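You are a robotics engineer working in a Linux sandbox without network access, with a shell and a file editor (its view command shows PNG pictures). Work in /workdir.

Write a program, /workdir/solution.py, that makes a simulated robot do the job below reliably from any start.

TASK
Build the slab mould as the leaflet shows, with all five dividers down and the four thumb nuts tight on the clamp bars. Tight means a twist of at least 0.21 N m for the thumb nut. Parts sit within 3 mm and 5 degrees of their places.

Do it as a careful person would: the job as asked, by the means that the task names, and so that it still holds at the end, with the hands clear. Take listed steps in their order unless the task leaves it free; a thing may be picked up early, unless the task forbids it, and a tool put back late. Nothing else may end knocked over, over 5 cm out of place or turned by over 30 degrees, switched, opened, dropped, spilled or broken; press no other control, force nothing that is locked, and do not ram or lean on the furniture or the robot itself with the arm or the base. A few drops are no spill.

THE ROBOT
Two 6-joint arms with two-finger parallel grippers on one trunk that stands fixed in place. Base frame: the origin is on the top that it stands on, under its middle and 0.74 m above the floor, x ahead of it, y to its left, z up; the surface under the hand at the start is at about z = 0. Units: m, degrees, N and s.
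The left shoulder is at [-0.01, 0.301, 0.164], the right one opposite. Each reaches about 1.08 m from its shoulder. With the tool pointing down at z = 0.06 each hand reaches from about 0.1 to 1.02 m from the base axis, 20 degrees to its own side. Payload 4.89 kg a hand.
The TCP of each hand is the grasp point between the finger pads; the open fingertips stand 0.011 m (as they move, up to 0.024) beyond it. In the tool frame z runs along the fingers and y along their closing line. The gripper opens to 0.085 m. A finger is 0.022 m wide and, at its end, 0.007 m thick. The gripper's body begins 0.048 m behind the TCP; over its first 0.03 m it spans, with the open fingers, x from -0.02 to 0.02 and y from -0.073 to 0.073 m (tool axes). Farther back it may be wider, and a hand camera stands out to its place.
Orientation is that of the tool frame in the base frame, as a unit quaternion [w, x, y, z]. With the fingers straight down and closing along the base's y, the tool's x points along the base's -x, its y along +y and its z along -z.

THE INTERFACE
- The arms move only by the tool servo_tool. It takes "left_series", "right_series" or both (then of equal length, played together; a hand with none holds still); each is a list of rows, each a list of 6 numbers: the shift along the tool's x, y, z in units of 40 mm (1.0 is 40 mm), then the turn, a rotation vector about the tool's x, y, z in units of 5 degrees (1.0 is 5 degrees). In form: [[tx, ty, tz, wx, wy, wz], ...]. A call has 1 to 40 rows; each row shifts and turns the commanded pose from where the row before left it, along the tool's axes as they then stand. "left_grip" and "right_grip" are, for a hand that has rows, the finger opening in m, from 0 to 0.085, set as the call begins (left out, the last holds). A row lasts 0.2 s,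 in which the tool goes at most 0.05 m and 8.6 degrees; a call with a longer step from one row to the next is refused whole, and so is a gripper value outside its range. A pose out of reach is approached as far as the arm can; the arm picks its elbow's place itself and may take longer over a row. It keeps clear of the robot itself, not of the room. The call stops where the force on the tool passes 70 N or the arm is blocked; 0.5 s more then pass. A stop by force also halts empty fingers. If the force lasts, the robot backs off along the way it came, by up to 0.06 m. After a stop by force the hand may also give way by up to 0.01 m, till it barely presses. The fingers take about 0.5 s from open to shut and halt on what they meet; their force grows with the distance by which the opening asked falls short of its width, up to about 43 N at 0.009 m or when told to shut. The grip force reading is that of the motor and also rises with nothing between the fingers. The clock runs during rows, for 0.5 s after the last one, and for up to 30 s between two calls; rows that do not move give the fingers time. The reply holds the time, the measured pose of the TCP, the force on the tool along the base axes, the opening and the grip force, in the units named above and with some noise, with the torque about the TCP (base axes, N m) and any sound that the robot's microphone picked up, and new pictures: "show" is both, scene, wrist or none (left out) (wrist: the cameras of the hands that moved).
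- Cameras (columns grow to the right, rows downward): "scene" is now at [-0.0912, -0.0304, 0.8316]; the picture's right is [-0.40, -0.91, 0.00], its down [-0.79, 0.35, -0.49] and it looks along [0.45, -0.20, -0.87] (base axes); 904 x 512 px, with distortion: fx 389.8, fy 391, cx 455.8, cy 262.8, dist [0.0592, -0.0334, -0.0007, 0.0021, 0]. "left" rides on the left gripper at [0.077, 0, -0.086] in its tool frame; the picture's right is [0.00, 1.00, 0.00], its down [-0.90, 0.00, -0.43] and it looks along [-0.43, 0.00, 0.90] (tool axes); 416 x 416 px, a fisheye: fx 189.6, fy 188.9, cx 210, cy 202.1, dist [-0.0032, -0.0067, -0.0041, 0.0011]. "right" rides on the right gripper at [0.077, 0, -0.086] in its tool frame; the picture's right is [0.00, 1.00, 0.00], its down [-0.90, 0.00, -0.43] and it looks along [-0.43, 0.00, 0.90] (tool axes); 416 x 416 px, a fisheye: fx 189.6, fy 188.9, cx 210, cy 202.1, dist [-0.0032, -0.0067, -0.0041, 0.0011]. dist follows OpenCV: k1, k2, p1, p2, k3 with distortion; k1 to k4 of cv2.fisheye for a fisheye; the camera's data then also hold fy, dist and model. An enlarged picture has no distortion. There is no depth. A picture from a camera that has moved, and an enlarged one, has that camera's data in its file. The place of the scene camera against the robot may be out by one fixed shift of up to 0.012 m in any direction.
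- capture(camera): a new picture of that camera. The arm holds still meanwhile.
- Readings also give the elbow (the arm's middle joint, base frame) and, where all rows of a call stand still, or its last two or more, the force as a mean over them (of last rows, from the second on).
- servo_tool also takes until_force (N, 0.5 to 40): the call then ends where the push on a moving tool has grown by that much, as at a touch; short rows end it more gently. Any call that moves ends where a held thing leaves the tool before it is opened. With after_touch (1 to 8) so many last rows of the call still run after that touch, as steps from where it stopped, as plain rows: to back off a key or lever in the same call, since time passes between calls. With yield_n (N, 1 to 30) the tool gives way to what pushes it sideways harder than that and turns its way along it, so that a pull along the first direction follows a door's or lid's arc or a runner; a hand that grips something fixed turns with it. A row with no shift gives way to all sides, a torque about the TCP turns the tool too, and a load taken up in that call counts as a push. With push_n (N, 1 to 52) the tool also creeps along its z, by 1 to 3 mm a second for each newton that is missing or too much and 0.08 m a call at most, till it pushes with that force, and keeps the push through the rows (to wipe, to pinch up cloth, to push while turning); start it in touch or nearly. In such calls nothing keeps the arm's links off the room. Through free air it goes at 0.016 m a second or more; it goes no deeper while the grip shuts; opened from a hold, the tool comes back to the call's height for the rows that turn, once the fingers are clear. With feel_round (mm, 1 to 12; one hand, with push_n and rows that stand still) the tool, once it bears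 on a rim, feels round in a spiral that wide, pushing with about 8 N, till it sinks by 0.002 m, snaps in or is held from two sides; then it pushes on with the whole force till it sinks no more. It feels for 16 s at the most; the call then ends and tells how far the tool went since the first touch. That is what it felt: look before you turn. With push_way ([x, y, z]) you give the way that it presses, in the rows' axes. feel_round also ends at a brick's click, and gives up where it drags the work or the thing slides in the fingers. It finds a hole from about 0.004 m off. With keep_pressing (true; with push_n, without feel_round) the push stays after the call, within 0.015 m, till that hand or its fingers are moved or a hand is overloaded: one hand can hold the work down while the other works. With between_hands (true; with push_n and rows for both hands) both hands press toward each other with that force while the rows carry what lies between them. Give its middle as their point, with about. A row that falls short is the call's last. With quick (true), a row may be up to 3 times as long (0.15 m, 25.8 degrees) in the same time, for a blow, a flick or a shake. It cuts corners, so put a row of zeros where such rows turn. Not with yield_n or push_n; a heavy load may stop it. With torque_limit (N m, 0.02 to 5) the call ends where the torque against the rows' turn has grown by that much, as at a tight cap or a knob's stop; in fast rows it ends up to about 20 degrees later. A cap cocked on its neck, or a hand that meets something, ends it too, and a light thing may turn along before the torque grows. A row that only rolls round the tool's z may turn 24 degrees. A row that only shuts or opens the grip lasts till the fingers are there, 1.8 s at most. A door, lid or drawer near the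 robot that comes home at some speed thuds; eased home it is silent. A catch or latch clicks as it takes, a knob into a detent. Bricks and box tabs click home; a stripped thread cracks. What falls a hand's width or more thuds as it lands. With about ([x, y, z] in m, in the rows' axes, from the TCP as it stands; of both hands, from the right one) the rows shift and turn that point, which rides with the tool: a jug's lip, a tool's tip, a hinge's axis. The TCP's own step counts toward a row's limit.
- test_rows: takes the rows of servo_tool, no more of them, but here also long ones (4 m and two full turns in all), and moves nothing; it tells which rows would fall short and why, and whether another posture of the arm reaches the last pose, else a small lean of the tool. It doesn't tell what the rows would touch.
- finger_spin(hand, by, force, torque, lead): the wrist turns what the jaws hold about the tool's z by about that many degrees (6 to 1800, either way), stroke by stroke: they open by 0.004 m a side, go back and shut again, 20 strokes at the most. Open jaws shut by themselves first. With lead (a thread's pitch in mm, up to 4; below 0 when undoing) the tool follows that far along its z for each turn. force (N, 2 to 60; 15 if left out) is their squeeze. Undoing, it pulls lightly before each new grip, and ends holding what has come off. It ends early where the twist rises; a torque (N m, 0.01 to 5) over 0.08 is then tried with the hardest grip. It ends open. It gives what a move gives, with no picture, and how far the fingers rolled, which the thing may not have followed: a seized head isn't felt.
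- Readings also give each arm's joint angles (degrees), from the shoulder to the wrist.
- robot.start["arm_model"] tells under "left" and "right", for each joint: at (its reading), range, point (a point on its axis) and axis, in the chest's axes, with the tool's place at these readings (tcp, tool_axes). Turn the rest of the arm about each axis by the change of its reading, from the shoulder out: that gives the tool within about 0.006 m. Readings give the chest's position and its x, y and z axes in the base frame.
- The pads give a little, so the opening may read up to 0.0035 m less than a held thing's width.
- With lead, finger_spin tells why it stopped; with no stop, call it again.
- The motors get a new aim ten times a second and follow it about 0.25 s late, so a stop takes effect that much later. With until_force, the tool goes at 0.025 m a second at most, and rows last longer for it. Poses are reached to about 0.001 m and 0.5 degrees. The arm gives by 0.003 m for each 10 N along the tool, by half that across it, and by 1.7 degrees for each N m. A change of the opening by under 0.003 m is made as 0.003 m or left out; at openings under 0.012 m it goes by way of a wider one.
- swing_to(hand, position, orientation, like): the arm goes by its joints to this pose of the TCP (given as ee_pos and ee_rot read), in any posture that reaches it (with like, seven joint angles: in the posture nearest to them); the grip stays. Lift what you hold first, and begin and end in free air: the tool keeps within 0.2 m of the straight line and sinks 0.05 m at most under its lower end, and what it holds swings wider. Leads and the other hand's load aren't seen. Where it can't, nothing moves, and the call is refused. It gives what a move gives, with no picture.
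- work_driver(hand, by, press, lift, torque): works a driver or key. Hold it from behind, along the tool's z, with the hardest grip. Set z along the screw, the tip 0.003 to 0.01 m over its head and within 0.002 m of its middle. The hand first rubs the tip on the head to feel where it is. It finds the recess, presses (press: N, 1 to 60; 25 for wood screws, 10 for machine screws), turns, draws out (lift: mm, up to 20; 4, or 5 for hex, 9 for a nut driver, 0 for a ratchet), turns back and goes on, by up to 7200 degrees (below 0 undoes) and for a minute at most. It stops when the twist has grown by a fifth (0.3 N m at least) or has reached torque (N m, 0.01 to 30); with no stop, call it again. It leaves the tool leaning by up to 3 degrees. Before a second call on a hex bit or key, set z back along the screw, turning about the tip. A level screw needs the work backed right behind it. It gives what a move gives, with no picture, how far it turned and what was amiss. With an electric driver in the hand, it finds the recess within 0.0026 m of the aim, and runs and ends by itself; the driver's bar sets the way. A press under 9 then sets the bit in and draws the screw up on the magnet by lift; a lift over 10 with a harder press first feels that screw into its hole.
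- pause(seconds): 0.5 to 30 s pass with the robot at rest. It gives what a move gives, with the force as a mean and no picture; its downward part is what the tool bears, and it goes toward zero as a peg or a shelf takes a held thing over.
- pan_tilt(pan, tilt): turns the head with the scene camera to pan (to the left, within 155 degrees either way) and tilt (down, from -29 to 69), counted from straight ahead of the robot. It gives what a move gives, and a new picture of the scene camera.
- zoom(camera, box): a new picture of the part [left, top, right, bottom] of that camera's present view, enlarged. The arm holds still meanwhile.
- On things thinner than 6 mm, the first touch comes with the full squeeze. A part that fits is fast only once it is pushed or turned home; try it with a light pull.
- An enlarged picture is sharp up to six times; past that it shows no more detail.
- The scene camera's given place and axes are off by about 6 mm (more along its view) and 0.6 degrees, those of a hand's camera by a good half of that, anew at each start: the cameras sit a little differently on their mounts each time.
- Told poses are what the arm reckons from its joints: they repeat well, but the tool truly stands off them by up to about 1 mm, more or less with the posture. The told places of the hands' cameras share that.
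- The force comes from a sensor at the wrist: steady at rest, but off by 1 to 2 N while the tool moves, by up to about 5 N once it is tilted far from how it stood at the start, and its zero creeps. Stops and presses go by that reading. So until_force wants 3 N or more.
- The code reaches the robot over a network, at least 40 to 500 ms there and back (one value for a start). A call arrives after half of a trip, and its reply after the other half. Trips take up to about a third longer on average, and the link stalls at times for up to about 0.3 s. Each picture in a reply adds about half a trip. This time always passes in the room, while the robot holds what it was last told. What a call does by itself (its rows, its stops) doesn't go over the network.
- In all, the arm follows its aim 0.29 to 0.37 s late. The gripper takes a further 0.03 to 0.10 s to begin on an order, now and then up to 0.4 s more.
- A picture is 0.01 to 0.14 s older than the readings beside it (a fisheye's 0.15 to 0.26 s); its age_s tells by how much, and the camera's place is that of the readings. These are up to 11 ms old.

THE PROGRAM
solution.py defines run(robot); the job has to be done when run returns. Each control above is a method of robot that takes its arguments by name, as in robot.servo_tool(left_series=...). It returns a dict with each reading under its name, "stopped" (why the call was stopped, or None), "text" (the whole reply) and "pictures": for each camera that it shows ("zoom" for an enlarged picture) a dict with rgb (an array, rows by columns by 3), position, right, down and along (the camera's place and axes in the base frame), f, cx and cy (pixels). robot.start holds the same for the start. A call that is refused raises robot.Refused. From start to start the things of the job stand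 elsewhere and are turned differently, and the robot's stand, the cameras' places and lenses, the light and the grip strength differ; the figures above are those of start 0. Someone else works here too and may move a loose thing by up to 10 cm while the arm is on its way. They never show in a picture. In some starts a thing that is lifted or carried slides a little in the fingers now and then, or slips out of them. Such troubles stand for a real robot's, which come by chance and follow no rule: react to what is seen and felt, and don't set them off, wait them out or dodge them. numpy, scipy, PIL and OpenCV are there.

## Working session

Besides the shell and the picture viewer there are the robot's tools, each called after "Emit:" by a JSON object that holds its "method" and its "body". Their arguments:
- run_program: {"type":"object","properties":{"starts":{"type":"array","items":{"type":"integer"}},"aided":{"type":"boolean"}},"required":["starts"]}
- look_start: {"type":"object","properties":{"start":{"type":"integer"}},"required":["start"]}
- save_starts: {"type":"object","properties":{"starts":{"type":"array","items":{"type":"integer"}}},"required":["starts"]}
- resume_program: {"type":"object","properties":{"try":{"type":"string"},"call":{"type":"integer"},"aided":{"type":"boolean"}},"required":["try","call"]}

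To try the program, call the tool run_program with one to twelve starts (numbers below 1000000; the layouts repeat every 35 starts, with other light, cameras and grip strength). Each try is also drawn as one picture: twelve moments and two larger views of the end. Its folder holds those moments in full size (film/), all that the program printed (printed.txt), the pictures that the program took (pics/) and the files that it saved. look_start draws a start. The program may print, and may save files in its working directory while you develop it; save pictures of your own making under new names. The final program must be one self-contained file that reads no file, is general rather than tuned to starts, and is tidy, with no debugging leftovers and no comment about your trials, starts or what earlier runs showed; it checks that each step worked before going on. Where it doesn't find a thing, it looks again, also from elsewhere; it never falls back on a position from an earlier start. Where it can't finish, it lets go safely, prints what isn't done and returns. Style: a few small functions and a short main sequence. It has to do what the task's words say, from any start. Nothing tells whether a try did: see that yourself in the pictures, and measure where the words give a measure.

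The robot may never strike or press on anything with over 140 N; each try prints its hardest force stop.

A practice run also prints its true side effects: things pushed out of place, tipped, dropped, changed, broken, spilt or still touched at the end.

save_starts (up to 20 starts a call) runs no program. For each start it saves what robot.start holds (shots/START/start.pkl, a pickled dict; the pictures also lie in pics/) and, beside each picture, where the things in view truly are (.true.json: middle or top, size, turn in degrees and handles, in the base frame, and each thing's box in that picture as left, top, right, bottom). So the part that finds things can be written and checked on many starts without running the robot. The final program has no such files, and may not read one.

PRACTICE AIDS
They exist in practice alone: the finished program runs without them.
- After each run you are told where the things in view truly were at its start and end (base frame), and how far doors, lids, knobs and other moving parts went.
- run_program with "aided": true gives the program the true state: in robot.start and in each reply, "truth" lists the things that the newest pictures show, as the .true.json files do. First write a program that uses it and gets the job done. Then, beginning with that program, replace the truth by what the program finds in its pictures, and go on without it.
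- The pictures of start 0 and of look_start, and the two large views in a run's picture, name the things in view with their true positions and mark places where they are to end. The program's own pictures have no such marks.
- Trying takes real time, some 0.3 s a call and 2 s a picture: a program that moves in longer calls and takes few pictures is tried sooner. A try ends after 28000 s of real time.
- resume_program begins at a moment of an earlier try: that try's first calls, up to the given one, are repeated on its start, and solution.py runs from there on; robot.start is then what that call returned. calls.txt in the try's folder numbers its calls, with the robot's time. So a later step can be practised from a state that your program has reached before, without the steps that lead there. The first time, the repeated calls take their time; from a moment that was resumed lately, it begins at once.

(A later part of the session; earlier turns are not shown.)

```bash
cd /workdir; cat src/45_look.py src/55_recover.py; cat b.sh; cat dev/hook.py
```

```text
# ---------------------------------------------------------------- looking round

def peek(bench, arm, goals):
    """A picture from the first of the poses that leaves the arm some room, as a list of one or none."""
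    for goal, cost in zip(goals, risk(bench, arm, goals, .085, arm.load, margin=.025)):
        with suppress(NoWay):
            if cost < .85:
                go(bench, arm, goal, grip=None if arm.held else .085)
                return [arm.look()]
    return []


def look_about(bench, T, height, count, radius=.075):
    """Pictures from all round a place, taken as they are asked for."""
    arms = sorted(bench.arms, key=lambda arm: abs(polar(arm, T)[0] - .42))
    for turn in (np.arange(count) / count + .38 * next(bench.rounds)) * 2 * np.pi:
        x, y = T[:2, 3] + radius * np.array([np.cos(turn), np.sin(turn)])
        for arm in arms:
            yaw = polar(arm, T)[1] - 20 * arm.linkage.sign
            views = peek(bench, arm, [pose(x, y, height + more, yaw + twist) @ pose(.06)
                                      for more in (0, .06, .14) for twist in (0, 60, -60, 120, -120)])
            if views:
                yield views[0]
                break


def find_base_and_room(bench, views):
    if not bench.base:
        bench.base = next((Part(BASE, T) for T in sightings(views, BASE)), None)
    if bench.base and len(bench.room) < 5:
        bench.room = find_room(views, bench.base.pose)
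    elif bench.base:
        bench.room[-1] = right_wall(views, bench.room[-1][0][1, 3] + .5)


def look_round(bench):
    """Pictures from high over the whole table, each round from slightly different places."""
    left, right = bench.arms
    shift, views = .15 * (next(bench.rounds) * .38 % 1), []
    for arm in bench.arms:
        views += peek(bench, arm, [pose(*arm.aim[:2, 3], HIGH)])
    for x, y in ((.32, 0), (.46, .15), (.32, .28), (.44, .42)):
        views += peek(bench, left, [pose(x + more, y - shift / 2, HIGH) for more in (0, .08)])
    for x, y in zip(itertools.cycle((.35, .47)), np.arange(shift - .12, -1.2, -.15)):
        find_base_and_room(bench, views)
        end = bench.room[-1][0][1, 3] + .62 if bench.room else -.42
        if y > end - .15 * (1 + bench.ready):
            views += peek(bench, right, [pose(x + more, max(y, end), HIGH) for more in (0, .08, -.08)])
    if not bench.base:
        raise Trouble("the base is not to be seen")
    return views


def calibrate(bench, arm):
    """Find how a hand's camera sits on its mount, from pictures of the base taken with the hand turned."""
    radius, bearing, *_ = polar(arm, bench.base.pose)
    views = []
    for twist, z, aside in ((-80, .2, .04), (0, .16, -.04), (80, .22, .02)):
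        yaw = bearing + twist - 10 * arm.linkage.sign
        views += peek(bench, arm, [around(arm, np.clip(radius, .32 + more, .8 - more), bearing + swing, z + more, yaw)
                                   @ pose(.04, aside) for swing in (0, 20, -20) for more in (0, .06, .12)])
    if len(views) < 2:
        return
    base = bench.base.pose
    looks = [(view, lambda x, camera=view.camera, edges=BASE.edges[view.sees(apply(base, BASE.edges[:, 2]), bench.boxes())]:
              apply(inv(camera @ pose(*x[:6])) @ base @ pose(x[6], x[7], 0, x[8]), edges)) for view in views]
    x, good = refine(looks, [.004] * 3 + [.4] * 3 + [.005, .005, 2], (12, 8, 5, 3, 2, 2))
    if good.mean() > .85:
        arm.mount, arm.calibrated = pose(*x[:6]), True
        bench.move_base(base @ pose(x[6], x[7], 0, x[8]))


def calibrate_hands(bench):
    """Calibrate the cameras that still need it; one of them may have to wait till its arm can get to the base."""
    for arm in bench.arms[::-1]:
        if not arm.calibrated:
            calibrate(bench, arm)
    if not any(arm.calibrated for arm in bench.arms):
        raise Trouble("the pictures of the base do not agree")


def survey(bench, kind):
    """Measure the built boards of a kind in enlarged pictures; they have play in their seats."""
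    for view in look_about(bench, bench.base.pose, .21, 2, .02):
        if bench.track_mould(view):
            for part in bench.built(kind):
                T, share = fit([view.arm.zoom(view, apply(part.pose, (0, 0, kind.height)), 80)], kind.edges, part.pose,
                               dict(x=.002, y=.002, yaw=.5), bench.boxes(part), dict(x=.003, y=.002))
                if share > .7:
                    part.seat, part.pose = inv(bench.base.pose) @ T, T


# ---------------------------------------------------------------- picking up what has fallen

def look_again(bench, kind):
    """Look over the whole table for standing parts. If none of a kind shows, one must have fallen."""
    bench.take_stock(look_round(bench))
    if not bench.loose(kind):
        bench.lost.append(Part(kind, bench.base.pose))


def likeliest(found, near, least):
    """The poses that are trusted enough, those near the place of the fall first."""
    return [T for trust, T in sorted(found, key=lambda f: min(gap(f[1], near)[0] / 2, .1) - f[0]) if trust > least]


def seek_nut(bench, views, near):
    """The pose of a nut that is not accounted for, from a close look at each likely place in the pictures."""
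    known = [part.pose for part in bench.parts if part.kind is NUT]
    lumps = likeliest(dark_lumps(views, bench.boxes()), near, .25)
    for lump in itertools.islice((T for T in lumps if all(gap(T, K)[0] > .028 for K in known)), 4):
        pictures = [p for view in look_about(bench, lump, .16, 3) for p in (view, view.arm.zoom(view, lump[:3, 3], 70))]
        close, zooms = pictures[::2], pictures[1::2]
        for T in likeliest([f for f in dark_lumps(close, bench.boxes()) if gap(f[1], lump)[0] < .035], lump, .2)[:1]:
            for S in likeliest(nut_poses(close, zooms, T[:3, 3], bench.boxes()), lump, .55):
                return S
        known.append(lump)
    return None


def seek_board(bench, views, part, least=.64):
    """Likely poses of a lost board, bar or divider, the best first. A divider may have dropped back into the rack."""
    kind, near = part.kind.standing, part.pose
    boxes = [box for box in bench.boxes() if box is not bench.rack.get(part)]
    for T in filter(lambda T: bench.vacant(kind, T), standing_boards(views, kind, bench.room, boxes)):
        if not kind.foot and gap(T, near)[0] < .3:
            return [T]
        if part in bench.rack and (abs((inv(bench.rack[part][0]) @ T)[:2, 3]) < [.05, .012]).all():
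            T, share = fit(views, kind.edges, T, dict(ANY_WAY, roll=.1), boxes)
            if share > .8:
                return [T]
    return [T for T in likeliest(find_lying(views, kind, boxes), near, least)
            if gap(T, near)[0] < .65 and np.median(bench.from_clutter(apply(T, part_balls(kind)[:, :3]))) > 1.5 * VOXEL]


def seek(bench, part):
    """The pose of a lost part, looked for round the place of its fall and then on the whole table."""
    def close_to(place):
        views = list(look_about(bench, place, .24, 5))
        for view in views[:2]:
            bench.review(view)
        return views

    def places():
        yield part.pose
        yield from distinct(seek_board(bench, look_round(bench), part, .4), lambda T: T[None, :3, 3], .08, 3)
    if part.kind.standing is NUT:
        T = seek_nut(bench, close_to(part.pose), part.pose)
        return seek_nut(bench, look_round(bench), part.pose) if T is None else T
    for place in places():
        found = seek_board(bench, close_to(place), part)
        if found and norm((found[0] - place)[:2, 3]) > .12:
            found = seek_board(bench, close_to(found[0]), part)
        if found:
            return found[0]
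    return None


def hand_over(bench, giver):
    """Let the other hand take a lying part by its top, each hand leaning half way. Returns the new grip."""
    taker, part, kind = giver.other, giver.held, giver.held.kind.righted
    hold, opening = giver.hold @ part.kind.step, kind.width + .024
    along = inv(hold)[0, 3]
    hands = [pose(along + x) @ hand for x in (-.062, .062) for _, hand in holds(kind)[:2] if abs(along + x) < kind.length / 2 - .015]
    meetings = [pose(x, y, z, yaw) @ pose(roll=45 * taker.linkage.sign) @ pose(yaw=flip) for x, y, z, yaw, flip
                in itertools.product((.33, .43), (0, .1, -.1), (.22, .32), (0, 25, -25), (0, 180))]

    def cost(T, hand):
        others = giver.linkage.balls([T @ inv(hold)], giver.opening + .014)[0][0]
        return (risk(bench, giver, [T @ inv(hold), T @ inv(hold) @ pose(z=LOOK)], giver.opening, giver.load, margin=.05).max()
                + risk(bench, taker, [T @ hand, T @ hand @ pose(z=LOOK)], opening, margin=.05, others=others).max()
                + 5 * abs(hand[0, 3]) + T[2, 3])
    T, hand = sorted(itertools.product(meetings, hands), key=lambda choice: cost(*choice))[3 * bench.setbacks]
    go(bench, giver, T @ inv(hold))
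    T = giver.look().hand @ hold
    grip = Grip(0, taker, part, hand, opening, inv(hand))
    go(bench, taker, T @ hand @ pose(z=LOOK), grip=opening, alone=False)
    try:
        travel(taker, [T @ hand], until_force=6)
        pinch(grip._replace(part=Part(kind, T)))
    except Trouble:
        taker.move(T @ hand @ pose(z=LOOK))
        raise
    part.kind, taker.held, taker.hold, taker.errand = kind, part, grip.hold, lambda: put_aside(bench, grip)
    let_go(giver, giver.opening + .014)
    return grip


def stand_up(bench, grip):
    """Stand a part that was picked up as it lay on the table, a quarter turn nearer to upright if it needs that."""
    kind = grip.part.kind
    if kind in TIPPING and grip.hold[2, 0] > .5:
        grip.part.kind, grip = kind.righted, grip._replace(hold=grip.hold @ kind.step)
    elif kind in LYING.values():
        grip = hand_over(bench, grip.arm)
    grip.arm.errand = lambda: put_aside(bench, grip)
    grip.arm.errand()


def drag_clear(bench, part):
    """Draw a part that leaves no room for the fingers away from its neighbours, by pressing on it."""
    start, choices = part.pose, []
    touches = np.array([start @ pose(x * part.kind.length, 0, part.kind.height, yaw, lean) @ pose(-.007 * np.sign(lean), 0, TIP)
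                        for lean in (0, -20, 20) for x in (0, .15, -.15) for yaw in range(0, 360, 45)])
    for yaw, length in itertools.product(range(0, 360, 45), (.025, .06, .12)):
        shift = pose(*pose(yaw=yaw_of(start) + yaw)[:2, 0] * length)
        part.pose = shift @ start
        depths = box_overlap(carried([start, *between(start, part.pose, .01)], part_balls(part.kind, 0)), bench.boxes())
        if depths.max() < max(depths[0], 0) + .003 and part.pose[0, 3] > min(start[0, 3] - .01, .1):
            for grip in easy_grips(bench, part, bench.arms)[:1]:
                costs = np.maximum(*(risk(bench, grip.arm, hands, 0, part=part) for hands in (touches, shift @ touches)))
                costs += 10 * (1 - touches[:, 2, 2])
                choices.append((grip.cost + costs.min() + 10 * length, grip.arm, touches[costs.argmin()], shift))
    part.pose = start
    cost, arm, touch, shift = min(choices, key=lambda choice: choice[0], default=(np.inf,) * 4)
    if cost > 3 * TOO_RISKY:
        raise NoWay(f"no grip on a fallen {part.kind.name}")
    go(bench, arm, touch @ pose(z=LOOK), then=[touch, shift @ touch], grip=0)
    arm.move(touch @ pose(z=-.012), until_force=5)
    arm.move(arm.aim @ pose(z=-.002))
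    arm.move(shift @ arm.aim, until_force=15)
    part.pose = shift @ start
    travel(arm, [arm.aim @ pose(z=LOOK)])


def fetchable(bench, grip):
    """Whether a hand can get to a grip and away again with the part."""
    arm, part = grip.arm, grip.part
    middle = around(arm, .45, 45 * arm.linkage.sign, HIGH, 25 * arm.linkage.sign)
    load = carried(grip.hold, part_balls(part.kind))
    return route(bench, arm, middle, part.pose @ grip.hand @ pose(z=LOOK), grip.opening, load)[0] < TOO_RISKY


def free_up(bench, part):
    """Make room for the fingers round a part, by moving a loose neighbour or else the part itself."""
    halo = carried([part.pose], part_balls(part.kind, .02 + .01 * bench.setbacks))
    T, half = part.box
    for other in sorted(bench.loose(), key=lambda other: -box_overlap(halo, [other.box])[0]):
        if box_overlap(halo, [other.box])[0] > 0 and move_aside(bench, other, keep_out=[(T, half + .04)]):
            return
    drag_clear(bench, part)


def recover(bench, part):
    """Find a lost part and bring it a step nearer to standing on the table."""
    bench.found = None
    T = seek(bench, part)
    if T is None:
        bench.lost.remove(part)
        raise Trouble(f"a fallen {part.kind.name} is not to be seen")
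    part.kind, part.pose = kind, T = resting(part.kind.standing, T)
    choice = easy_grips(bench, part, bench.arms)[bench.setbacks // 2 * 2:]
    grip = next((grip for grip in choice[:20] if fetchable(bench, grip)), None)
    if choice and kind is kind.standing and tilt_of(T) < 5 and T[2, 3] < kind.foot + .004:
        bench.lost.remove(part)
        bench.parts.append(part)
        bench.put(part, pose(*T[:2, 3], kind.foot * (T[2, 3] > .003), yaw_of(T)))
    elif grip:
        take(bench, grip, lambda: stand_up(bench, grip))
    else:
        bench.found = part
        free_up(bench, part)


#!/bin/sh
# usage: b.sh "dict(stop='thumb nut',run='017',call=12)"
cd /workdir; cat src/*.py dev/hook.py | python3 -c "import sys;print(sys.stdin.read().replace('__CFG__',sys.argv[1]))" "${1:-dict()}" > solution.py; cp solution.py dev/core.py; python3 -c "import solution" && rm -rf __pycache__


# ======== dev wrapper
import sys as _sys, pickle as _pk, time as _time, traceback as _tb, os as _os
_G=globals()
_CFG=__CFG__
class _Rec:
    def __init__(s,robot):
        s._r=robot; s.start=robot.start; s.Refused=robot.Refused; s.n=_CFG.get('call',0); s.last=robot.start
        s._f=open('rec.pkl','wb'); s._dump(('start',{'call':s.n},robot.start))
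    def _dump(s,e):
        r=e[2]
        if isinstance(r,dict) and r.get('pictures'):
            r=dict(r); r['pictures']={k:dict(p,rgb=cv2.imencode('.png',p['rgb'],[cv2.IMWRITE_PNG_COMPRESSION,1])[1]) for k,p in r['pictures'].items()}
        _pk.dump((e[0],e[1],r),s._f); s._f.flush()
    def __getattr__(s,name):
        if name.startswith('__'): raise AttributeError(name)
        def call(**k):
            s.n+=1
            if s.n>_CFG.get('call',0)+_CFG.get('most',1100) or _os.path.exists('/workdir/dev/STOP'): print('GUARD');raise _Done
            if (name in('capture','zoom') or 'show' in k) and _B: _save('v%d'%s.n)
            try: r=getattr(s._r,name)(**k)
            except s._r.Refused as e:
                s._dump((name,k,str(e))); print('   #',s.n,name,'REFUSED',e); raise
            s._dump((name,k,r)); _show(s.n,name,k,r); s.last=r
            return r
        return call
def _e6(T): return '[%.1f %.1f %.1f | %.1f %.1f %.1f]'%(*T[:3,3]*1e3,*Rotation.from_matrix(T[:3,:3]).as_euler('ZYX',degrees=True))
def _show(n,name,k,r):
    x={a:b for a,b in r.items() if not a.startswith(('left_','right_','left joints','right joints','chest','head','stops so far','stopped in')) and a not in('text','stopped','time_s','truth','pictures')}
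    if name in('capture','zoom','test_rows','pan_tilt'): print('   #',n,name,x or ''); return
    for side in ('left','right'):
        if side+'_series' in k or k.get('hand')==side:
            o=' '.join('%s=%s'%(a.replace(side+'_',''),round(b,4) if isinstance(b,float) else b) for a,b in k.items() if 'series' not in a and a not in('hand',)).replace('show=wrist','LOOK')
            w,a,b,c=r[side+'_ee_rot'];T=frame(Rotation.from_quat([a,b,c,w]).as_matrix(),r[side+'_ee_pos'])@TOOL
            print('   #',n,'t%.0f'%r['time_s'],side[0].upper(),len(k.get(side+'_series',[])),o,_e6(T),'F',*r.get(side+'_mean force',r[side+'_wrist_force']),'M',*r[side+'_moment'],'w%.1f'%(r[side+'_gripper_width']*1e3),('STOP '+r['stopped'].split('): ')[-1].split(';')[0][:70].replace('the force on the tool changed by as much as was asked','touch')) if r['stopped'] else '',('EXTRA '+str(x)) if x else '')
Bench.found=None;_B=[];_CK=[None];_none=None
class _P(_pk.Pickler):
    def persistent_id(s,o):
        if isinstance(o,_Rec): return 'robot'
        if type(o).__name__=='function' and '<' in o.__qualname__: return '_none'
        if isinstance(o,Kind): return ([k for k,v in _G.items() if v is o]+['LYING[%s]'%k for k,v in _G.items() if v is o.standing])[0]
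        if isinstance(o,type) and _G.get(o.__name__) is o: return o.__name__
        if isinstance(o,np.ndarray) and o.size>1e5 and not (s.full and o.shape==GRID_SHAPE): return 'big'
def _save(tag):
    import io
    f=io.BytesIO();p=_P(f);p.full=tag[0]=='c';p.dump(_B[0])
    if _CK[0] is None:_CK[0]=open('ck.pkl','wb')
    _pk.dump((tag,__import__('zlib').compress(f.getvalue(),1)),_CK[0]);_CK[0].flush()
def _load(run,tag,robot=None):
    import io,glob,zlib
    f=open(glob.glob(f'/workdir/runs/{run}*/ck.pkl')[0],'rb')
    while True:
        t,d=_pk.load(f)
        if t==tag: break
    u=_pk.Unpickler(io.BytesIO(zlib.decompress(d)));u.persistent_load=lambda n:robot if n=='robot' else np.ones(GRID_SHAPE) if n=='big' else eval(n,_G)
    return u.load()
def _fmt(a):
    if isinstance(a,Kind): return a.name
    if isinstance(a,Part): return a.kind.name+_e6(a.pose)
    if isinstance(a,Arm): return a.side
    if isinstance(a,Plan): return 'plan %.1f slot%d turn%d %s'%(a.cost,a.slot,a.turn,_fmt(a.grip))
    if isinstance(a,Grip): return 'grip %.1f %s %s hand%s o%.0f'%(a.cost,a.arm.side,_fmt(a.part),_e6(a.hand),a.opening*1e3)
    if isinstance(a,np.ndarray) and a.shape==(4,4): return _e6(a)
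    if isinstance(a,(float,np.floating)): return '%.3f'%a
    if isinstance(a,(int,str,bool,np.bool_)): return str(a)
    return ''
def _trace(owner,name,before=None,after=None):
    if not (name in owner if isinstance(owner,dict) else hasattr(owner,name)): return
    f=owner[name] if isinstance(owner,dict) else getattr(owner,name)
    def g(*a,**k):
        if before: before(*a)
        r=f(*a,**k)
        if after: after(r,*a)
        return r
    owner.__setitem__(name,g) if isinstance(owner,dict) else setattr(owner,name,g)
def _say(name): return lambda *a:print('>',name,*[s for s in map(_fmt,a) if s])
class _Done(BaseException): pass
def _step(b):
    kind=next((k for k in ORDER if b.open_slots(k)),BASE)
    n=b.arms[0].robot.n;print('=====',kind.name,'call',n,'t',b.readings['time_s'],'cpu %.0f'%_time.process_time());_save('c%d'%n)
    if _CFG.get('stop')==kind.name or _CFG.get('stop')=='lost' and not b.lost and not any(a.errand for a in b.arms): raise _Done
def _stock(r,b,*a):
    print('  room',*[_e6(T) for T,_ in b.room]);print('  base',_e6(b.base.pose),'clutter',(b.clutter==0).sum())
    for k in ORDER: print('  stock',k.name,*[_e6(p.pose) for p in b.loose(k)])
def _install():
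    for n in 'inspect take build_in calibrate look_round set_down slide move_aside back_off put_aside wiggle recover hand_over drag_clear survey'.split(): _trace(_G,n,_say(n))
    _trace(_G,'next_step',_step);_trace(Bench,'take_stock',None,_stock)
    _trace(_G,'calibrate',None,lambda r,b,a:print('  mount',_e6(a.mount),_e6(b.base.pose)))
    _trace(_G,'fit',None,lambda r,*a:_G.__setitem__('_share',r[1]))
    _trace(_G,'locate',None,lambda r,*a:_G.__setitem__('_share',r[1]))
    _trace(_G,'measure_hold',None,lambda r,a,*v:print('      hold',_e6(a.hold),'%.2f'%_share))
    _trace(_G,'nudge',lambda a,h,g:print('      err',_e6(inv(g)@h@a.hold)))
    _trace(Bench,'confirm',None,lambda r,b,v,p,*a:print('      confirm',_fmt(p),'%.2f'%_share))
    _trace(Bench,'measure_mould',None,lambda r,b,*a:print('      mould %.2f'%r,_e6(b.base.pose),*['%s%d(%.1f %.1f %.1f)'%(p.kind.name[0],p.slot,*(inv(SEATS[p.kind][p.slot])@p.seat)[:2,3]*1e3,wrap(yaw_of(inv(SEATS[p.kind][p.slot])@p.seat),180)) for p in b.built() if p.kind in(SIDE,END,LONG)]))
    _trace(_G,'press_home',None,lambda r,*a:print('excess %.1f'%(r*1e3)));_trace(_G,'spin_tight',None,lambda r,*a:print('tight',r))
    _trace(_G,'resting',None,lambda r,*a:print('      found',r[0].name,(r[0].size*1e3).round(),r[0] is NUT_ON_HEAD,_e6(r[1])))
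    _lk=likeliest
    def lk(found,near,least):
        found=list(found);print('      cands',*['%.2f%s t%.0f'%(s,(T[:3,3]*1e3).round(),tilt_of(T)) for s,T in sorted(found,key=lambda f:-f[0])[:5]]);return _lk(found,near,least)
    _G['likeliest']=lk
    _trace(Trouble,'__init__',lambda s,*a:print('!! TROUBLE',*a))
    def true(kind,near):
        T=_B[0].readings.get('truth') or [];T=T['things'] if isinstance(T,dict) else T
        t=min([t for t in T if t['name']==kind.name],key=lambda t:norm(t['centre']-near[:3,3]),default=None)
        return t and '%s yaw %d tilt %d'%(np.round(np.array(t['centre'])*1e3),t['yaw'],t['tilt'])
    _G['_true']=true
    _trace(_G,'resting',None,lambda r,k,T:print('      TRUE',true(k,T)))
    if 'chaos' in _CFG:
        rng=[];lf=lift;mv=Arm.move
        def dice(p):
            if not rng: rng.append(np.random.default_rng([_CFG.get('seed',0),int(abs(_B[0].base.pose[1,3])*1e6)]))
            return rng[0].random()<p
        def fall(a,way):
            print('CHAOS',a.held.kind.name);a.follow(way,grip=a.opening+.004);a.grip(0)
            if not a.feels(a.held.kind): raise Trouble('chaos: left the tool')
        def lift2(a):
            if a.held not in _B[0].lost and a.held.kind.name in _CFG.get('kinds',a.held.kind.name) and dice(_CFG['chaos']):
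                end=a.aim@pose(z=LOOK);travel(a,[a.aim@pose(z=rng[0].uniform(.035,.085))],until_force=12);fall(a,[a.aim]);travel(a,[end])
            else: lf(a)
        _G['lift']=lift2
    if 'code' in _CFG: exec(open('/workdir/dev/'+_CFG['code']).read(),_G)
_run=run
def run(robot):
    out=_sys.stdout; _sys.stdout=open('o.txt','w',buffering=1)
    np.set_printoptions(precision=2,suppress=True,linewidth=200)
    R=_Rec(robot);_install();init=Bench.__init__
    def make(b,robot):
        if 'call' in _CFG:
            b.__dict__.update(_load(_CFG['run'],_CFG.get('tag','c')+str(_CFG['call']),R).__dict__);_G['get_ready']=lambda b:None
            if 'clutter' in _CFG: b.clutter=_load(_CFG['run'],'c%d'%_CFG['clutter']).clutter
            for a in b.arms: a.__dict__.setdefault('errand',None);a.__dict__.setdefault('calibrated',True)
            b.__dict__.setdefault('lost',[]);b.__dict__.setdefault('setbacks',0);b.ready=True;b.found=None
        else: init(b,robot)
        _B.append(b)
    Bench.__init__=make
    try: _run(R)
    except _Done: pass
    except Exception: print(_tb.format_exc()); print(_tb.format_exc()[-300:],file=out)
    print('END t',_B[0].readings['time_s'],'cpu %.0f'%_time.process_time())
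    _sys.stdout=out
```

```bash
cd /workdir; cat src/20_fit.py src/25_find.py src/27_fallen.py
```

```text
# ---------------------------------------------------------------- fitting edges in a picture

def camera_pose(picture):
    axes = np.array([picture["right"], picture["down"], picture["along"]]).T
    return frame(Rotation.from_matrix(axes).as_matrix(), picture["position"])


def hidden(eye, points, boxes):
    """Which points lie behind one of the boxes (pose, half size), seen from the eye."""
    out = np.zeros(len(points), bool)
    for T, half in boxes:
        start, half = apply(inv(T), eye), half - .4 * MM
        way = apply(inv(T), points) - start + 1e-12
        a, b = (-half - start) / way, (half - start) / way
        enter, leave = np.minimum(a, b).max(1), np.maximum(a, b).min(1)
        out |= (enter < leave) & (enter < 1) & (leave > 0)
    return out


class View:
    """A picture of a hand camera, with the pose of the hand and the balls of the robot that may block it."""

    def __init__(self, picture, arm):
        self.lens, self.arm, self.rgb = picture, arm, picture["rgb"]
        self.hand = frame((camera_pose(picture) @ inv(arm.bracket))[:3, :3], arm.pose[:3, 3])
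        self.told = self.hand @ arm.bracket
        self.body = np.concatenate([arm.body(), arm.other.body(), POLE[:3]])
        self.image = cv2.GaussianBlur(255 * (self.rgb.astype(np.float32) / 255 + .02) ** .7, (0, 0), .6)

    @property
    def camera(self):
        return self.told @ self.arm.mount

    @cached_property
    def clear(self):
        """The pixels that show something other than the robot."""
        lens, size = self.lens, self.rgb.shape[1::-1]
        u, v = np.meshgrid(*[np.arange(1.5, n, 4) for n in size])
        x, y = (u - lens["cx"]) / lens["f"], (v - lens["cy"]) / lens.get("fy", lens["f"])
        r = np.hypot(x, y) + 1e-9
        off = r if lens.get("model") == "fisheye" else np.arctan(r)
        rays = np.stack([x / r * np.sin(off), y / r * np.sin(off), np.cos(off)], -1)
        balls = carried(inv(self.told), self.body)
        balls = balls[norm(balls[:, :3], axis=1) > balls[:, 3] + .03]
        blocked = (rays @ balls[:, :3].T > np.sqrt((balls[:, :3] ** 2).sum(1) - balls[:, 3] ** 2)).any(-1)
        return np.pad(cv2.resize(np.float32(blocked | (off > 1.05)), size)[2:-2, 2:-2] < .3, 2)

    @cached_property
    def tints(self):
        """For each tint, how strongly each pixel shows it, with the grey table as the measure."""
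        colour = np.log(cv2.GaussianBlur(self.rgb.astype(np.float32), (0, 0), .7) + 10)
        table = self.from_above(colour, pose(.38, self.told[1, 3]), .01, 32).reshape(-1, 3)
        table = table[table[:, 1] >= np.nanpercentile(table[:, 1], 15)]
        table = table[np.argsort(table[:, 0] - table[:, 2])[len(table) // 10:len(table) * 4 // 10 + 1]]
        red, light, blue = np.moveaxis(colour - table.mean(0), -1, 0)
        warm = red - blue
        return {"pale": 3 * light - 3 * np.minimum(abs(warm - .18), .6),
                "white": (3 * light + 1) * (abs(warm - .18) < .33),
                "wood": np.clip(5 * warm - .8, 0, 1) * np.clip(2.5 + 3 * light, .8, 4),
                "brown": np.clip(7 * (red - light), 0, 2.2) * np.clip(3 * light + 4.5, 0, 1),
                "blue": np.clip(-5 * warm - .3, 0, 1) * np.clip(3 + 2 * light, 1, 4),
                "dark": -2.5 * light - 4 * np.maximum(abs(warm - .15) - .4, 0),
                "coloured": np.float32((abs(warm - .03) > .33) & (light > -1.1))}

    def pixels(self, points):
        """Pixels of points in the camera's frame."""
        lens, (x, y, z) = self.lens, np.moveaxis(points, -1, 0)
        if lens.get("model") == "fisheye":
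            r = np.hypot(x, y) + 1e-12
            t = np.arctan2(r, z)
            scale = np.where(t < 1.1, t * np.polyval([*lens["dist"][::-1], 1], t * t), 9) / r
        else:
            scale = 1 / np.maximum(z, 1e-3)
        return np.stack([lens["f"] * x * scale + lens["cx"], lens.get("fy", lens["f"]) * y * scale + lens["cy"]], -1)

    def project(self, points):
        return self.pixels(apply(inv(self.camera), points))

    def sample(self, image, points):
        """The image's values where it shows the points; NaN where those are out of sight."""
        u, v = np.clip(np.round(self.project(points)), 0, np.array(self.rgb.shape[1::-1]) - 1).astype(int).T
        return np.where(self.clear[v, u], image[v, u], np.nan)

    def sees(self, points, boxes=()):
        return (self.sample(self.clear, points) == 1) & ~hidden(self.camera[:3, 3], points, boxes)

    def from_above(self, image, T, cell, count):
        """The image laid on the x-y plane of T, count cells to each side; NaN where that is out of sight."""
        x, y = np.meshgrid(*[np.arange(-count, count + 1) * cell] * 2)
        uv = np.float32(self.project(apply(T, np.stack([x, y, 0 * x], -1))))
        plan = cv2.remap(image, uv, None, cv2.INTER_LINEAR)
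        plan[cv2.remap(np.uint8(self.clear), uv, None, cv2.INTER_NEAREST) == 0] = np.nan
        return plan

    def contrast(self, uv, reach):
        """Normals of strokes (pixels), steps across them and the colour change at each step."""
        along = uv[:, -1] - uv[:, 0]
        normal = along[:, ::-1] * [1, -1] / (norm(along, axis=1)[:, None] + 1e-9)
        steps = np.arange(-np.ceil(reach) - 1, np.ceil(reach) + 1.1, .5)
        grid = (uv[:, :, None] + normal[:, None, None] * steps[:, None]).astype(np.float32)
        colour = cv2.remap(self.image, grid.reshape(-1, len(steps), 2), None, cv2.INTER_CUBIC,
                           borderMode=cv2.BORDER_REPLICATE).reshape(len(uv), 5, len(steps), 3).mean(1)
        return normal, steps[1:-1], norm(colour[:, 2:] - colour[:, :-2], axis=2)

    def nearest_edges(self, uv, reach):
        """For strokes (pixels): the edge point that lies across each, its normal, and whether there is one."""
        normal, steps, change = self.contrast(uv, reach)
        a, b, c = change[:, :-2], change[:, 1:-1], change[:, 2:]
        worth = (b >= a) * (b > c) * (b > 4) * np.sqrt(b) * np.exp(-1.5 * (steps[1:-1] / reach) ** 2)
        best = np.arange(len(uv)), worth.argmax(1)
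        a, b, c = a[best], b[best], c[best]
        shift = steps[1:-1][best[1]] + .25 * np.clip((a - c) / (a - 2 * b + c - 1e-6), -2, 2)
        return uv[:, 2] + normal * shift[:, None], normal, worth[best] > 0


def refine(looks, spread, reaches, start=None):
    """Robust least squares on edges. A look is a view with a function from the unknowns to strokes in its camera's
    frame. Returns the unknowns and, for each stroke, whether it ends up on an edge."""
    spread = np.array(spread, float)
    x = np.zeros(len(spread)) if start is None else start / spread
    for reach in reaches:
        found = [view.nearest_edges(view.pixels(model(x * spread)), reach) for view, model in looks]
        there = np.concatenate([f[2] for f in found])

        def misses(at):
            return np.concatenate([((view.pixels(model(at * spread)[:, 2]) - point) * normal).sum(1)
                                   for (view, model), (point, normal, _) in zip(looks, found)])
        miss = misses(x)
        slope = np.array([(misses(x + e * 1e-3) - miss) * 1e3 for e in np.eye(len(x))]).T
        there &= abs(slope).max(1) < 1e3
        step, scale = np.zeros(len(x)), max(.5, reach / 3)
        for _ in range(6):
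            weight = there / (1 + ((miss + slope @ step) / scale) ** 2) / scale ** 2
            step = -np.linalg.solve(slope.T @ (slope * weight[:, None]) + np.eye(len(x)), slope.T @ (weight * miss) + x)
        x = x + step
    return x * spread, there & (abs(miss + slope @ step) < 1.2)


def sweep(view, model, spans):
    """Try a grid of the unknowns within their spans and return the point with the most edge under the strokes."""
    uv = view.pixels(model(np.zeros(len(spans))))
    flow = np.array([(view.pixels(model(e * 1e-3)[:, 2]) - uv[:, 2]) * 1e3 for e in np.diag(spans)])
    keep = abs(flow).max((0, 2)) < 1e3
    uv, flow = uv[keep], flow[:, keep]
    normal, steps, change = view.contrast(uv, min(70, norm(flow, axis=2).sum(0).max()))
    flow = (flow * normal).sum(2)
    counts = np.clip(np.ceil(np.percentile(abs(flow), 98, axis=1) / 1.2), 0, 18).astype(int)
    grid = np.array(list(itertools.product(*[np.arange(-n, n + 1) / max(n, 1) for n in counts])), np.float32)
    worth = cv2.blur(change / (change + 25), (3, 1))
    index = np.clip((grid @ flow.astype(np.float32) - np.float32(steps[0])) * 2 + .5, 0, len(steps) - 1).astype(int)
    score = worth[np.arange(len(uv)), index].sum(1) - .3 * (grid ** 2).sum(1)
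    return grid[score.argmax()] * spans


def fit(views, edges, T, spread, boxes=(), search=None, reaches=(6, 4, 2, 2)):
    """Pose near T that lays the edges on the pictures, and the share of them that is borne out. spread says how far
    each of x, y, z, yaw, pitch and roll may be out; search gives spans to be tried through first."""
    names, looks = list(spread), []
    for view in views:
        shown = edges[view.sees(apply(T, edges[:, 2]), boxes)]
        if len(shown) >= 6:
            looks.append((view, lambda x, shown=shown, start=inv(view.camera) @ T:
                          apply(start @ pose(**dict(zip(names, x))), shown)))
    if not looks:
        return T, 0.
    start = sweep(*looks[0], np.array([search.get(name, 0.) for name in names])) if search else None
    x, good = refine(looks, list(spread.values()), (3, 2, 2) if search else reaches, start)
    return T @ pose(**dict(zip(names, x))), good.mean()


# ---------------------------------------------------------------- finding things in a picture

CELL, CELLS = 2 * MM, 210


def slid(plan, x, y):
    """The plan's values at an offset (m) from each cell."""
    return cv2.warpAffine(plan, np.float32([[1, 0, -x / CELL], [0, 1, -y / CELL]]), plan.shape[::-1])


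def peaks(score, count, least, apart):
    score = score.copy()
    for _ in range(count):
        _, best, _, (column, row) = cv2.minMaxLoc(score)
        if best < least:
            return
        cv2.circle(score, (column, row), round(apart / CELL), 0, -1)
        yield best, pose((column - CELLS) * CELL, (row - CELLS) * CELL)


def match_outline(view, tint, centre, sides, yaws, least=.55):
    """Places (score, pose) near centre, best first, where a level outline has the tint inside and not outside. A side
    of the outline is (x, y, inward axis, inward sign, length, weight)."""
    plan, found = view.from_above(view.tints[tint], centre, CELL, CELLS), []
    for yaw in yaws:
        turned = cv2.warpAffine(plan, cv2.getRotationMatrix2D((CELLS, CELLS), float(yaw), 1), plan.shape,
                                borderValue=np.nan)
        steps = [np.clip(cv2.patchNaNs(np.roll(turned, -2, 1 - k) - np.roll(turned, 2, 1 - k), 0), -1, 1) for k in (0, 1)]
        lines = {(k, length): cv2.blur(steps[k], (1, round(length / CELL))[::1 - 2 * k])
                 for k, length in {(side[2], side[4]) for side in sides}}
        score = sum(sign * weight * slid(lines[k, length], x, y) for x, y, k, sign, length, weight in sides)
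        found += [(s, centre @ pose(yaw=yaw) @ T) for s, T in peaks(cv2.blur(score, (3, 3)), 4, least, .016)]
    kept = []
    for s, T in sorted(found, key=lambda f: -f[0]):
        if all((abs((inv(K) @ T)[:2, 3]) > [.06, .018]).any() for _, K in kept):
            kept.append((s, T))
    return kept


def match_discs(view, centre, count=8):
    """Places (score, pose) of dark discs as wide as a nut."""
    plan = view.from_above(view.tints["dark"], centre, CELL, CELLS)
    rim = [np.clip(np.nan_to_num(slid(plan, *way * .0095) - slid(plan, *way * .021)), -1, 1)
           for way in ring(0, 0, 0, 1000)[:, 2, :2]]
    score = np.sort(rim, 0)[:9].mean(0) * (plan > .8)
    return [(s, centre @ T) for s, T in peaks(cv2.blur(score, (3, 3)), count, .3, .025)]


def locate_nut(view, T, boxes):
    """A nut may be no darker than its shadow, so it is looked for from several places round T."""
    best = T, 0.
    for x, y in itertools.product((0, -.005, .005), repeat=2):
        if best[1] < .92:
            found = fit([view], NUT.edges, T @ pose(x, y), dict(x=.01, y=.01), boxes, dict(x=.002, y=.002))
            best = max(best, found, key=lambda f: f[1])
    return best


def locate(view, kind, T, boxes=(), doubt=.008):
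    """A standing part's pose near T, with its grooves on the side where they show, and how well it is borne out."""
    if kind is NUT:
        return locate_nut(view, T, boxes)
    turn = min(4., np.degrees(doubt / kind.length * 1.5))
    spread = dict(x=.01, y=.01, yaw=turn + .01)
    if kind is BASE:    # it has to be found before the cameras are calibrated
        spread["z"] = .008
    fits = [fit([view], kind.edges, T @ pose(yaw=flip), spread, boxes, dict(x=doubt * 1.3, y=doubt, yaw=turn))
            for flip in ((0, 180) if kind in (SIDE, END) else (0,))]
    return max(fits, key=lambda f: f[1])


def spot(view, kind, boxes=(), foot=None):
    """Standing parts of a kind that the picture shows, as (trust, pose)."""
    foot, eye = kind.foot if foot is None else foot, view.told[:3, 3]
    if kind is NUT:
        matches = match_discs(view, pose(.38, eye[1], foot + .6 * kind.height))
    else:
        x, y = kind.length / 2, max(kind.width / 2, .004)
        sides = [side for s in (-1, 1) for side in ((0, -s * y, 1, s, kind.length, .35), (-s * x, 0, 0, s, kind.width, .15))]
        matches = match_outline(view, kind.tint, pose(.38, eye[1], foot + kind.height), sides, np.arange(-90, 90, 2.5))
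    found = []
    for score, T in [m for m in matches if not hidden(eye, m[1][None, :3, 3], boxes)[0]][:6]:
        T, share = locate(view, kind, raised(T, foot - T[2, 3]), boxes)
        steepness = (eye[2] - foot) / norm(eye - T[:3, 3])
        found.append((score * share * steepness ** .5, raised(T, foot - T[2, 3])))
    return found


def sightings(views, kind, boxes=(), least=.45):
    """Poses at which the pictures show a part of the kind, the surest first. A second picture adds to the trust."""
    groups = []
    for trust, T in sorted((found for view in views for found in spot(view, kind, boxes)), key=lambda f: -f[0]):
        for first, trusts in groups:
            if gap(first, T)[0] < .015:
                trusts.append(trust)
                break
        else:
            groups.append((T, [trust]))
    return [T for T, trusts in sorted(groups, key=lambda g: -g[1][0] - .3 * sum(g[1][1:2])) if trusts[0] > least]


def standing_boards(views, kind, room, boxes):
    """Sightings of boards, bars or dividers on whose outline and height all pictures agree."""
    def borne_out(T):
        S, share = fit(views, kind.edges, T, dict(x=.005, y=.005, z=.02, yaw=2), boxes)
        return share > {SIDE: .85, END: .85, CROSS: .65}.get(kind, .75) and abs(S - T)[2, 3] < .01
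    return filter(borne_out, sightings(views, kind, room, .38))


def roundness(view, points):
    """How clearly the picture shows, at each point, a dark lump of a nut's size with a sharp rim."""
    samples = points[:, None, None] + np.arange(.007, .02, .003)[:, None, None] * ring(0, 0, 0, 1000, 24)[:, 2]
    dark = view.sample(view.tints["dark"], samples.reshape(-1, 3)).reshape(samples.shape[:3])
    outward, sideways = dark[:, :-2] - dark[:, 2:], abs(np.roll(dark, 1, 2) - np.roll(dark, -1, 2))[:, 1:-1]
    steps = np.nan_to_num(np.clip((outward - sideways) / (abs(outward) + .15), 0, 1) * (dark[:, :-2] > .8)).max(1)
    return np.sort(steps)[:, :18].mean(1)


def standing_nuts(views, boxes):
    """Sightings of nuts that stand free and that two pictures bear out as round, as shadows and dark gaps are not."""
    def borne_out(T):
        points = apply(T, list(itertools.product((0, -.002, .002), (0, -.002, .002), [KNOB])))
        scores = sorted(roundness(view, points).max() for view in views if view.sees(points[:1], boxes)[0])
        return sum(scores[-2:]) > .82 and box_overlap(carried([T], part_balls(NUT, .003)), boxes)[0] < 0
    return filter(borne_out, sightings(views, NUT, boxes, .65))


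def pale_edges(views, x, y, sides, yaws, *tests):
    """For each test of a place, the pose that passes it at which most pictures show a pale outline on the table."""
    found = [match for view in views for match in match_outline(view, "pale", pose(x, view.told[1, 3] + y), sides, yaws, .7)]
    for likely in tests:
        kept = [(score, T) for score, T in found if likely(T)]
        votes = [own + sum(score for score, S in kept if abs(S - T)[sides[0][2], 3] < .01) for own, T in kept]
        yield from [kept[np.argmax(votes)][1]] if kept else []


def right_wall(views, guess):
    """The box of the wall on the right. If it does not show, it is taken to be at the guessed y."""
    y = next(pale_edges(views, .35, -.3, [(0, 0, 1, -1, .5, 1)], [0], lambda T: -.15 < T[1, 3] - guess < .05), pose(y=guess))[1, 3]
    return pose(0, y - .5), np.array([2, .495, 2])


def find_room(views, base):
    """Boxes for the leaflets that stand like tents at the back, the far wall with its window sill and, last, the
    right wall. A wall that does not show is taken to be close by."""
    front = [(0, 0, 0, 1, .42, .6), (.016, -.2125, 1, 1, .03, .2), (.016, .2125, 1, -1, .03, .2)]
    leaflets = [*pale_edges(views, .5, 0, front, np.arange(-12, 13), lambda T: .1 < (T - base)[0, 3] and gap(T, base)[0] < .36,
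                            lambda T: .1 < (T - base)[0, 3] < .33 and (T - base)[1, 3] > .8)]
    far = ([*pale_edges(views, .6, 0, [(0, 0, 0, 1, .25, 1)], [0], lambda T: .62 < T[0, 3] < .9)]
           or [T @ pose(.21) for T in leaflets[:1]])
    leaves = [(pose(.075, 0, .13, pitch=30), .15), (pose(.17, 0, .13, pitch=-8.7), .132)]
    return ([(T @ leaf, np.array([.004, .218, half])) for T in leaflets for leaf, half in leaves]
            + [(pose(T[0, 3] + .5), np.array([.53, 2, 2])) for T in far]
            + [(pose(T[0, 3], base[1, 3] + 1.2, .178), np.array([.055, 1, .025])) for T in far]
            + [right_wall(views, base[1, 3] - .5)])


# ---------------------------------------------------------------- finding a part that lies anyhow

ANY_WAY = dict(x=.004, y=.004, z=.004, yaw=3, pitch=3, roll=8)


class Sketch:
    """The straight edges in a picture, as a camera at its place that looks straight down would show them."""
    FOCAL, HALF, TURNS = 220, 340, 18

    def __init__(self, view, tint):
        self.eye = view.camera[:3, 3]
        plan, tinted = (view.from_above(image, pose(*self.eye[:2]), self.eye[2] / self.FOCAL, self.HALF)
                        for image in (view.image, view.tints[tint]))
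        unseen, tinted = (cv2.dilate(np.uint8(mask), np.ones((7, 7))) > 0 for mask in (np.isnan(tinted), tinted > .6))
        detector = cv2.createLineSegmentDetector(quant=1.)
        found = [detector.detect(np.uint8(np.nan_to_num(plan[..., k]).clip(0, 255)))[0] for k in (0, 2)]
        blank, self.lines = np.ones((self.TURNS, *unseen.shape), np.uint8), []
        for a, b in (line.reshape(2, 2) for lines in found if lines is not None for line in lines):
            u, v = np.linspace(a, b, 9).astype(int).clip(0, 2 * self.HALF).T
            for k in (-1, 0, 1):
                cv2.line(blank[(self.turn(b - a) + k) % self.TURNS], np.int32(a * 8), np.int32(b * 8), 0, shift=3)
            if norm(b - a) > 25 and (tinted & ~unseen)[v, u].mean() > .6:
                self.lines.append(np.c_[(np.array([a, b]) - self.HALF) / self.FOCAL, [-1, -1]])
        self.nearness = np.array([np.exp(-(cv2.distanceTransform(b, cv2.DIST_L2, 3).clip(0, 9) / 1.8) ** 2) for b in blank])
        self.nearness[:, np.pad(unseen[1:-1, 1:-1], 1, constant_values=True)] = .4

    def turn(self, way):
        return np.round(np.arctan2(way[..., 1], way[..., 0]) / np.pi * self.TURNS).astype(int) % self.TURNS

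    def support(self, starts, ends, count=8):
        """How well lines in space lie on edges of the picture."""
        a, b = ((p - self.eye)[..., :2] / (self.eye - p)[..., 2:] * self.FOCAL + self.HALF + .5 for p in (starts, ends))
        turn = self.turn(b - a)
        points = ((a + (b - a) * (i + .5) / count).astype(int).clip(0, 2 * self.HALF) for i in range(count))
        return sum(self.nearness[turn, p[..., 1], p[..., 0]] for p in points) / count


def rods(sketches):
    """Straight edges in space that all pictures bear out, as (start, end), the best first."""
    found = []
    for sketch in sketches:
        for rays in sketch.lines:
            heights = np.mgrid[0:.11:.003, 0:.11:.003].reshape(2, -1)
            a, b = sketch.eye + rays[:, None] * (sketch.eye[2] - heights)[..., None]
            length = norm(b - a, axis=1)
            score = np.mean([other.support(a, b) for other in sketches], 0) - .4 * abs(b - a)[:, 2] / length
            for _ in range(2):
                i = score.argmax()
                found.append((score[i] + length[i], a[i], b[i]))
                score[abs((a + b)[:, 2] - (a + b)[i, 2]) < .024] = 0
    return [rod for _, *rod in sorted(found, key=lambda f: -f[0])]


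def box_edges(kind):
    """The twelve edges of a part's box: their ends, and the outward normals of the two faces that meet there."""
    axes = [np.roll(np.eye(3), -k, 0) * [[1], [a], [b]] for k in range(3) for a in (-1, 1) for b in (-1, 1)]
    along, one, other = np.swapaxes(axes, 0, 1)
    return np.stack([(one + other + s * along + [0, 0, 1]) * kind.size / 2 for s in (-1, 1)], 1), np.stack([one, other], 1)


def outline_support(sketches, kind, poses):
    """For each pose, how well the edges of the part's box that face the cameras lie on edges of the pictures."""
    ends, normals = box_edges(kind)
    a, b = (ends[:, k] @ np.swapaxes(poses[:, :3, :3], 1, 2) + poses[:, None, :3, 3] for k in (0, 1))
    total = weights = 0
    for sketch in sketches:
        eye = (sketch.eye - poses[:, None, :3, 3]) @ poses[:, :3, :3] - ends[:, 0]
        weight = ((eye[:, :, None] * normals).sum(-1).max(-1) > 0) * np.minimum(np.repeat(kind.size, 4), .05)
        total, weights = total + (weight * sketch.support(a, b)).sum(1), weights + weight.sum(1)
    return total / weights


def along_rod(sketches, kind, a, b):
    """The best pose of a part that has one of its long edges on a rod."""
    (x, y, z), spare = b - a, max(kind.length - norm(b - a), 0) / 2 + .006
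    rod = pose(*(a + b) / 2, np.degrees(np.arctan2(y, x)), -np.degrees(np.arctan2(z, np.hypot(x, y))))
    rolls = np.array([rod @ pose(roll=roll) @ pose(y=s * kind.width / 2) for roll in range(0, 360, 9) for s in (-1, 1)])
    rolls = rolls[[apply(T, box_edges(kind)[0][:4].mean(1))[:, 2].min() > -.008 for T in rolls]]
    poses = (rolls[:, None] @ np.array([pose(x) for x in np.arange(-spare, spare, .004)])).reshape(-1, 4, 4)
    score = outline_support(sketches, kind, poses)
    return score.max(), poses[score.argmax()]


def right_way_up(views, kind, T):
    """Of a box's two poses, the one with a divider's slots where the pictures show them, else with its top up."""
    def merit(S):
        slots = apply(S, np.reshape(SLOTS.get(kind, ()), (-1, 1, 3)) + np.outer([-1, 0, 1], [.006, 0, 0]))
        marks = [norm(np.diff(cv2.remap(view.image, np.float32([view.project(slot)]), None, cv2.INTER_LINEAR)[0], axis=0), axis=1).min()
                 for view in views for slot in slots if view.sees(slot).all()]
        return np.minimum(marks, 40).sum() / (len(marks) + 1) + 3 * S[2, 2]
    return max(T, T @ pose(z=kind.height, pitch=180), key=merit)


def sunk(points, boxes):
    """The share of the points that lie well inside the boxes or under the table."""
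    cores = [(T, np.maximum(half - .004, .004)) for T, half in boxes]
    return np.mean((box_overlap(np.c_[points, np.zeros(len(points))][:, None], cores) > 0) | (points[:, 2] < -.004))


def distinct(items, points, apart, count):
    """The first few items whose points do not all lie near those of an earlier one."""
    kept = []
    for item in items:
        own = points(item)
        if len(kept) < count and all(norm(own[:, None] - other, axis=2).min(1).max() > apart for other in kept):
            kept.append(own)
            yield item


def find_lying(views, kind, boxes):
    """Poses, as (trust, pose), of a board, bar or divider that may lie in any way and is none of the boxes."""
    name, ends, inside = "white" if kind is LONG else kind.tint, box_edges(kind)[0], part_balls(kind)[:, :3]
    sketches = [Sketch(view, name) for view in views]
    known = [(T, half + .002) for T, half in boxes if half[1] < .1]
    new = [rod for rod in distinct(rods(sketches), np.array, .006, 300)
           if box_overlap(np.c_[rod, [0, 0]][:, None], known).min() < 0]
    guesses = sorted((along_rod(sketches, kind, *rod) for rod in new[:90]), key=lambda guess: -guess[0])
    guesses = [T for _, T in guesses if sunk(apply(T, inside), boxes) < .2]
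    edges = np.concatenate([strokes(pair / MM, closed=False) for pair in ends])
    for T in distinct(guesses, lambda T: apply(T, ends[:4].reshape(-1, 3)), .004, 24):
        for reaches in ((5, 3, 2), (3, 2, 2)):
            T, share = fit(views, edges, T, ANY_WAY, boxes + [kind.box(T)], reaches=reaches)
        tint = np.concatenate([view.sample(view.tints[name], apply(T, inside)) for view in views])
        if sunk(apply(T, inside), boxes) < .1:
            tinted = sum(tint > .4) / (sum(np.isfinite(tint)) + 1)
            yield share * (outline_support(sketches, kind, T[None])[0] * tinted) ** .5, right_way_up(views, kind, T)


def dark_lumps(views, boxes):
    """Places in space, as (trust, pose), at which all pictures show something like a nut."""
    for first in views:
        eye = first.camera[:3, 3]
        for _, T in match_discs(first, pose(*eye[:2], .02), 20):
            near = T[:3, 3] + np.array(list(itertools.product((0, -.003, .003), (0, -.003, .003), (0,))))
            points = (eye + np.multiply.outer(eye[2] - np.arange(.009, .105, .004), near - eye) / (eye[2] - .02)).reshape(-1, 3)
            seen = [np.repeat(view.sees(points[::9], boxes), 9) for view in views]
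            trust = sum(shown * roundness(view, points) for view, shown in zip(views, seen)) / (sum(seen) + 1)
            yield trust.max(), pose(*points[trust.argmax()])


def nut_poses(views, zooms, point, boxes):
    """Poses, as (trust, pose), of a nut near a point that may lie in any way."""
    edges = np.concatenate([ring(0, 0, z, r, round(2 * r)) for z, r in ((16.8, 14.5), (5.2, 14.6), (0, 7.7), (0, 4.5), (17, 4.5))])

    def solid(T):
        return [(T @ pose(z=z, yaw=yaw), np.array([r, .27 * r, half]))
                for yaw in range(0, 180, 30) for z, r, half in ((KNOB, .014, .006), (.003, .0076, .003))]
    for yaw, pitch in [(0, 0), (0, 180)] + [(yaw, 90) for yaw in range(0, 360, 30)]:
        T = pose(*point, yaw, pitch) @ pose(z=-.01)
        turns = dict(pitch=1, roll=10 if pitch == 90 else 1)
        for pictures, reaches in ((views, (5, 3, 2)), (zooms, (10, 6, 4)), (zooms, (4, 3, 3))):
            T, share = fit(pictures, edges, T, dict(x=.004, y=.004, z=.004, **turns), boxes + solid(T), reaches=reaches)
        yield share * (1.1 if pitch == 180 else 1), T    # a nut on its head also shows the edges of an upright one


def resting(kind, T):
    """The kind and the pose by which a part that lies anyhow is best described."""
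    if kind is NUT:
        yaw, tilt = np.degrees(np.arctan2(T[1, 2], T[0, 2])), tilt_of(T)
        T = pose(*T[:3, 3], yaw, tilt)
        for fallen in [NUT_ON_SIDE, NUT_ON_HEAD][:round(tilt / 90)]:
            kind, T = fallen, T @ inv(fallen.step)
    elif T[2, 2] < abs(T[2, 1]):
        kind, T = LYING[kind], T @ pose(yaw=180 * (T[2, 1] > 0)) @ inv(LYING[kind].step)
    return kind, T
```

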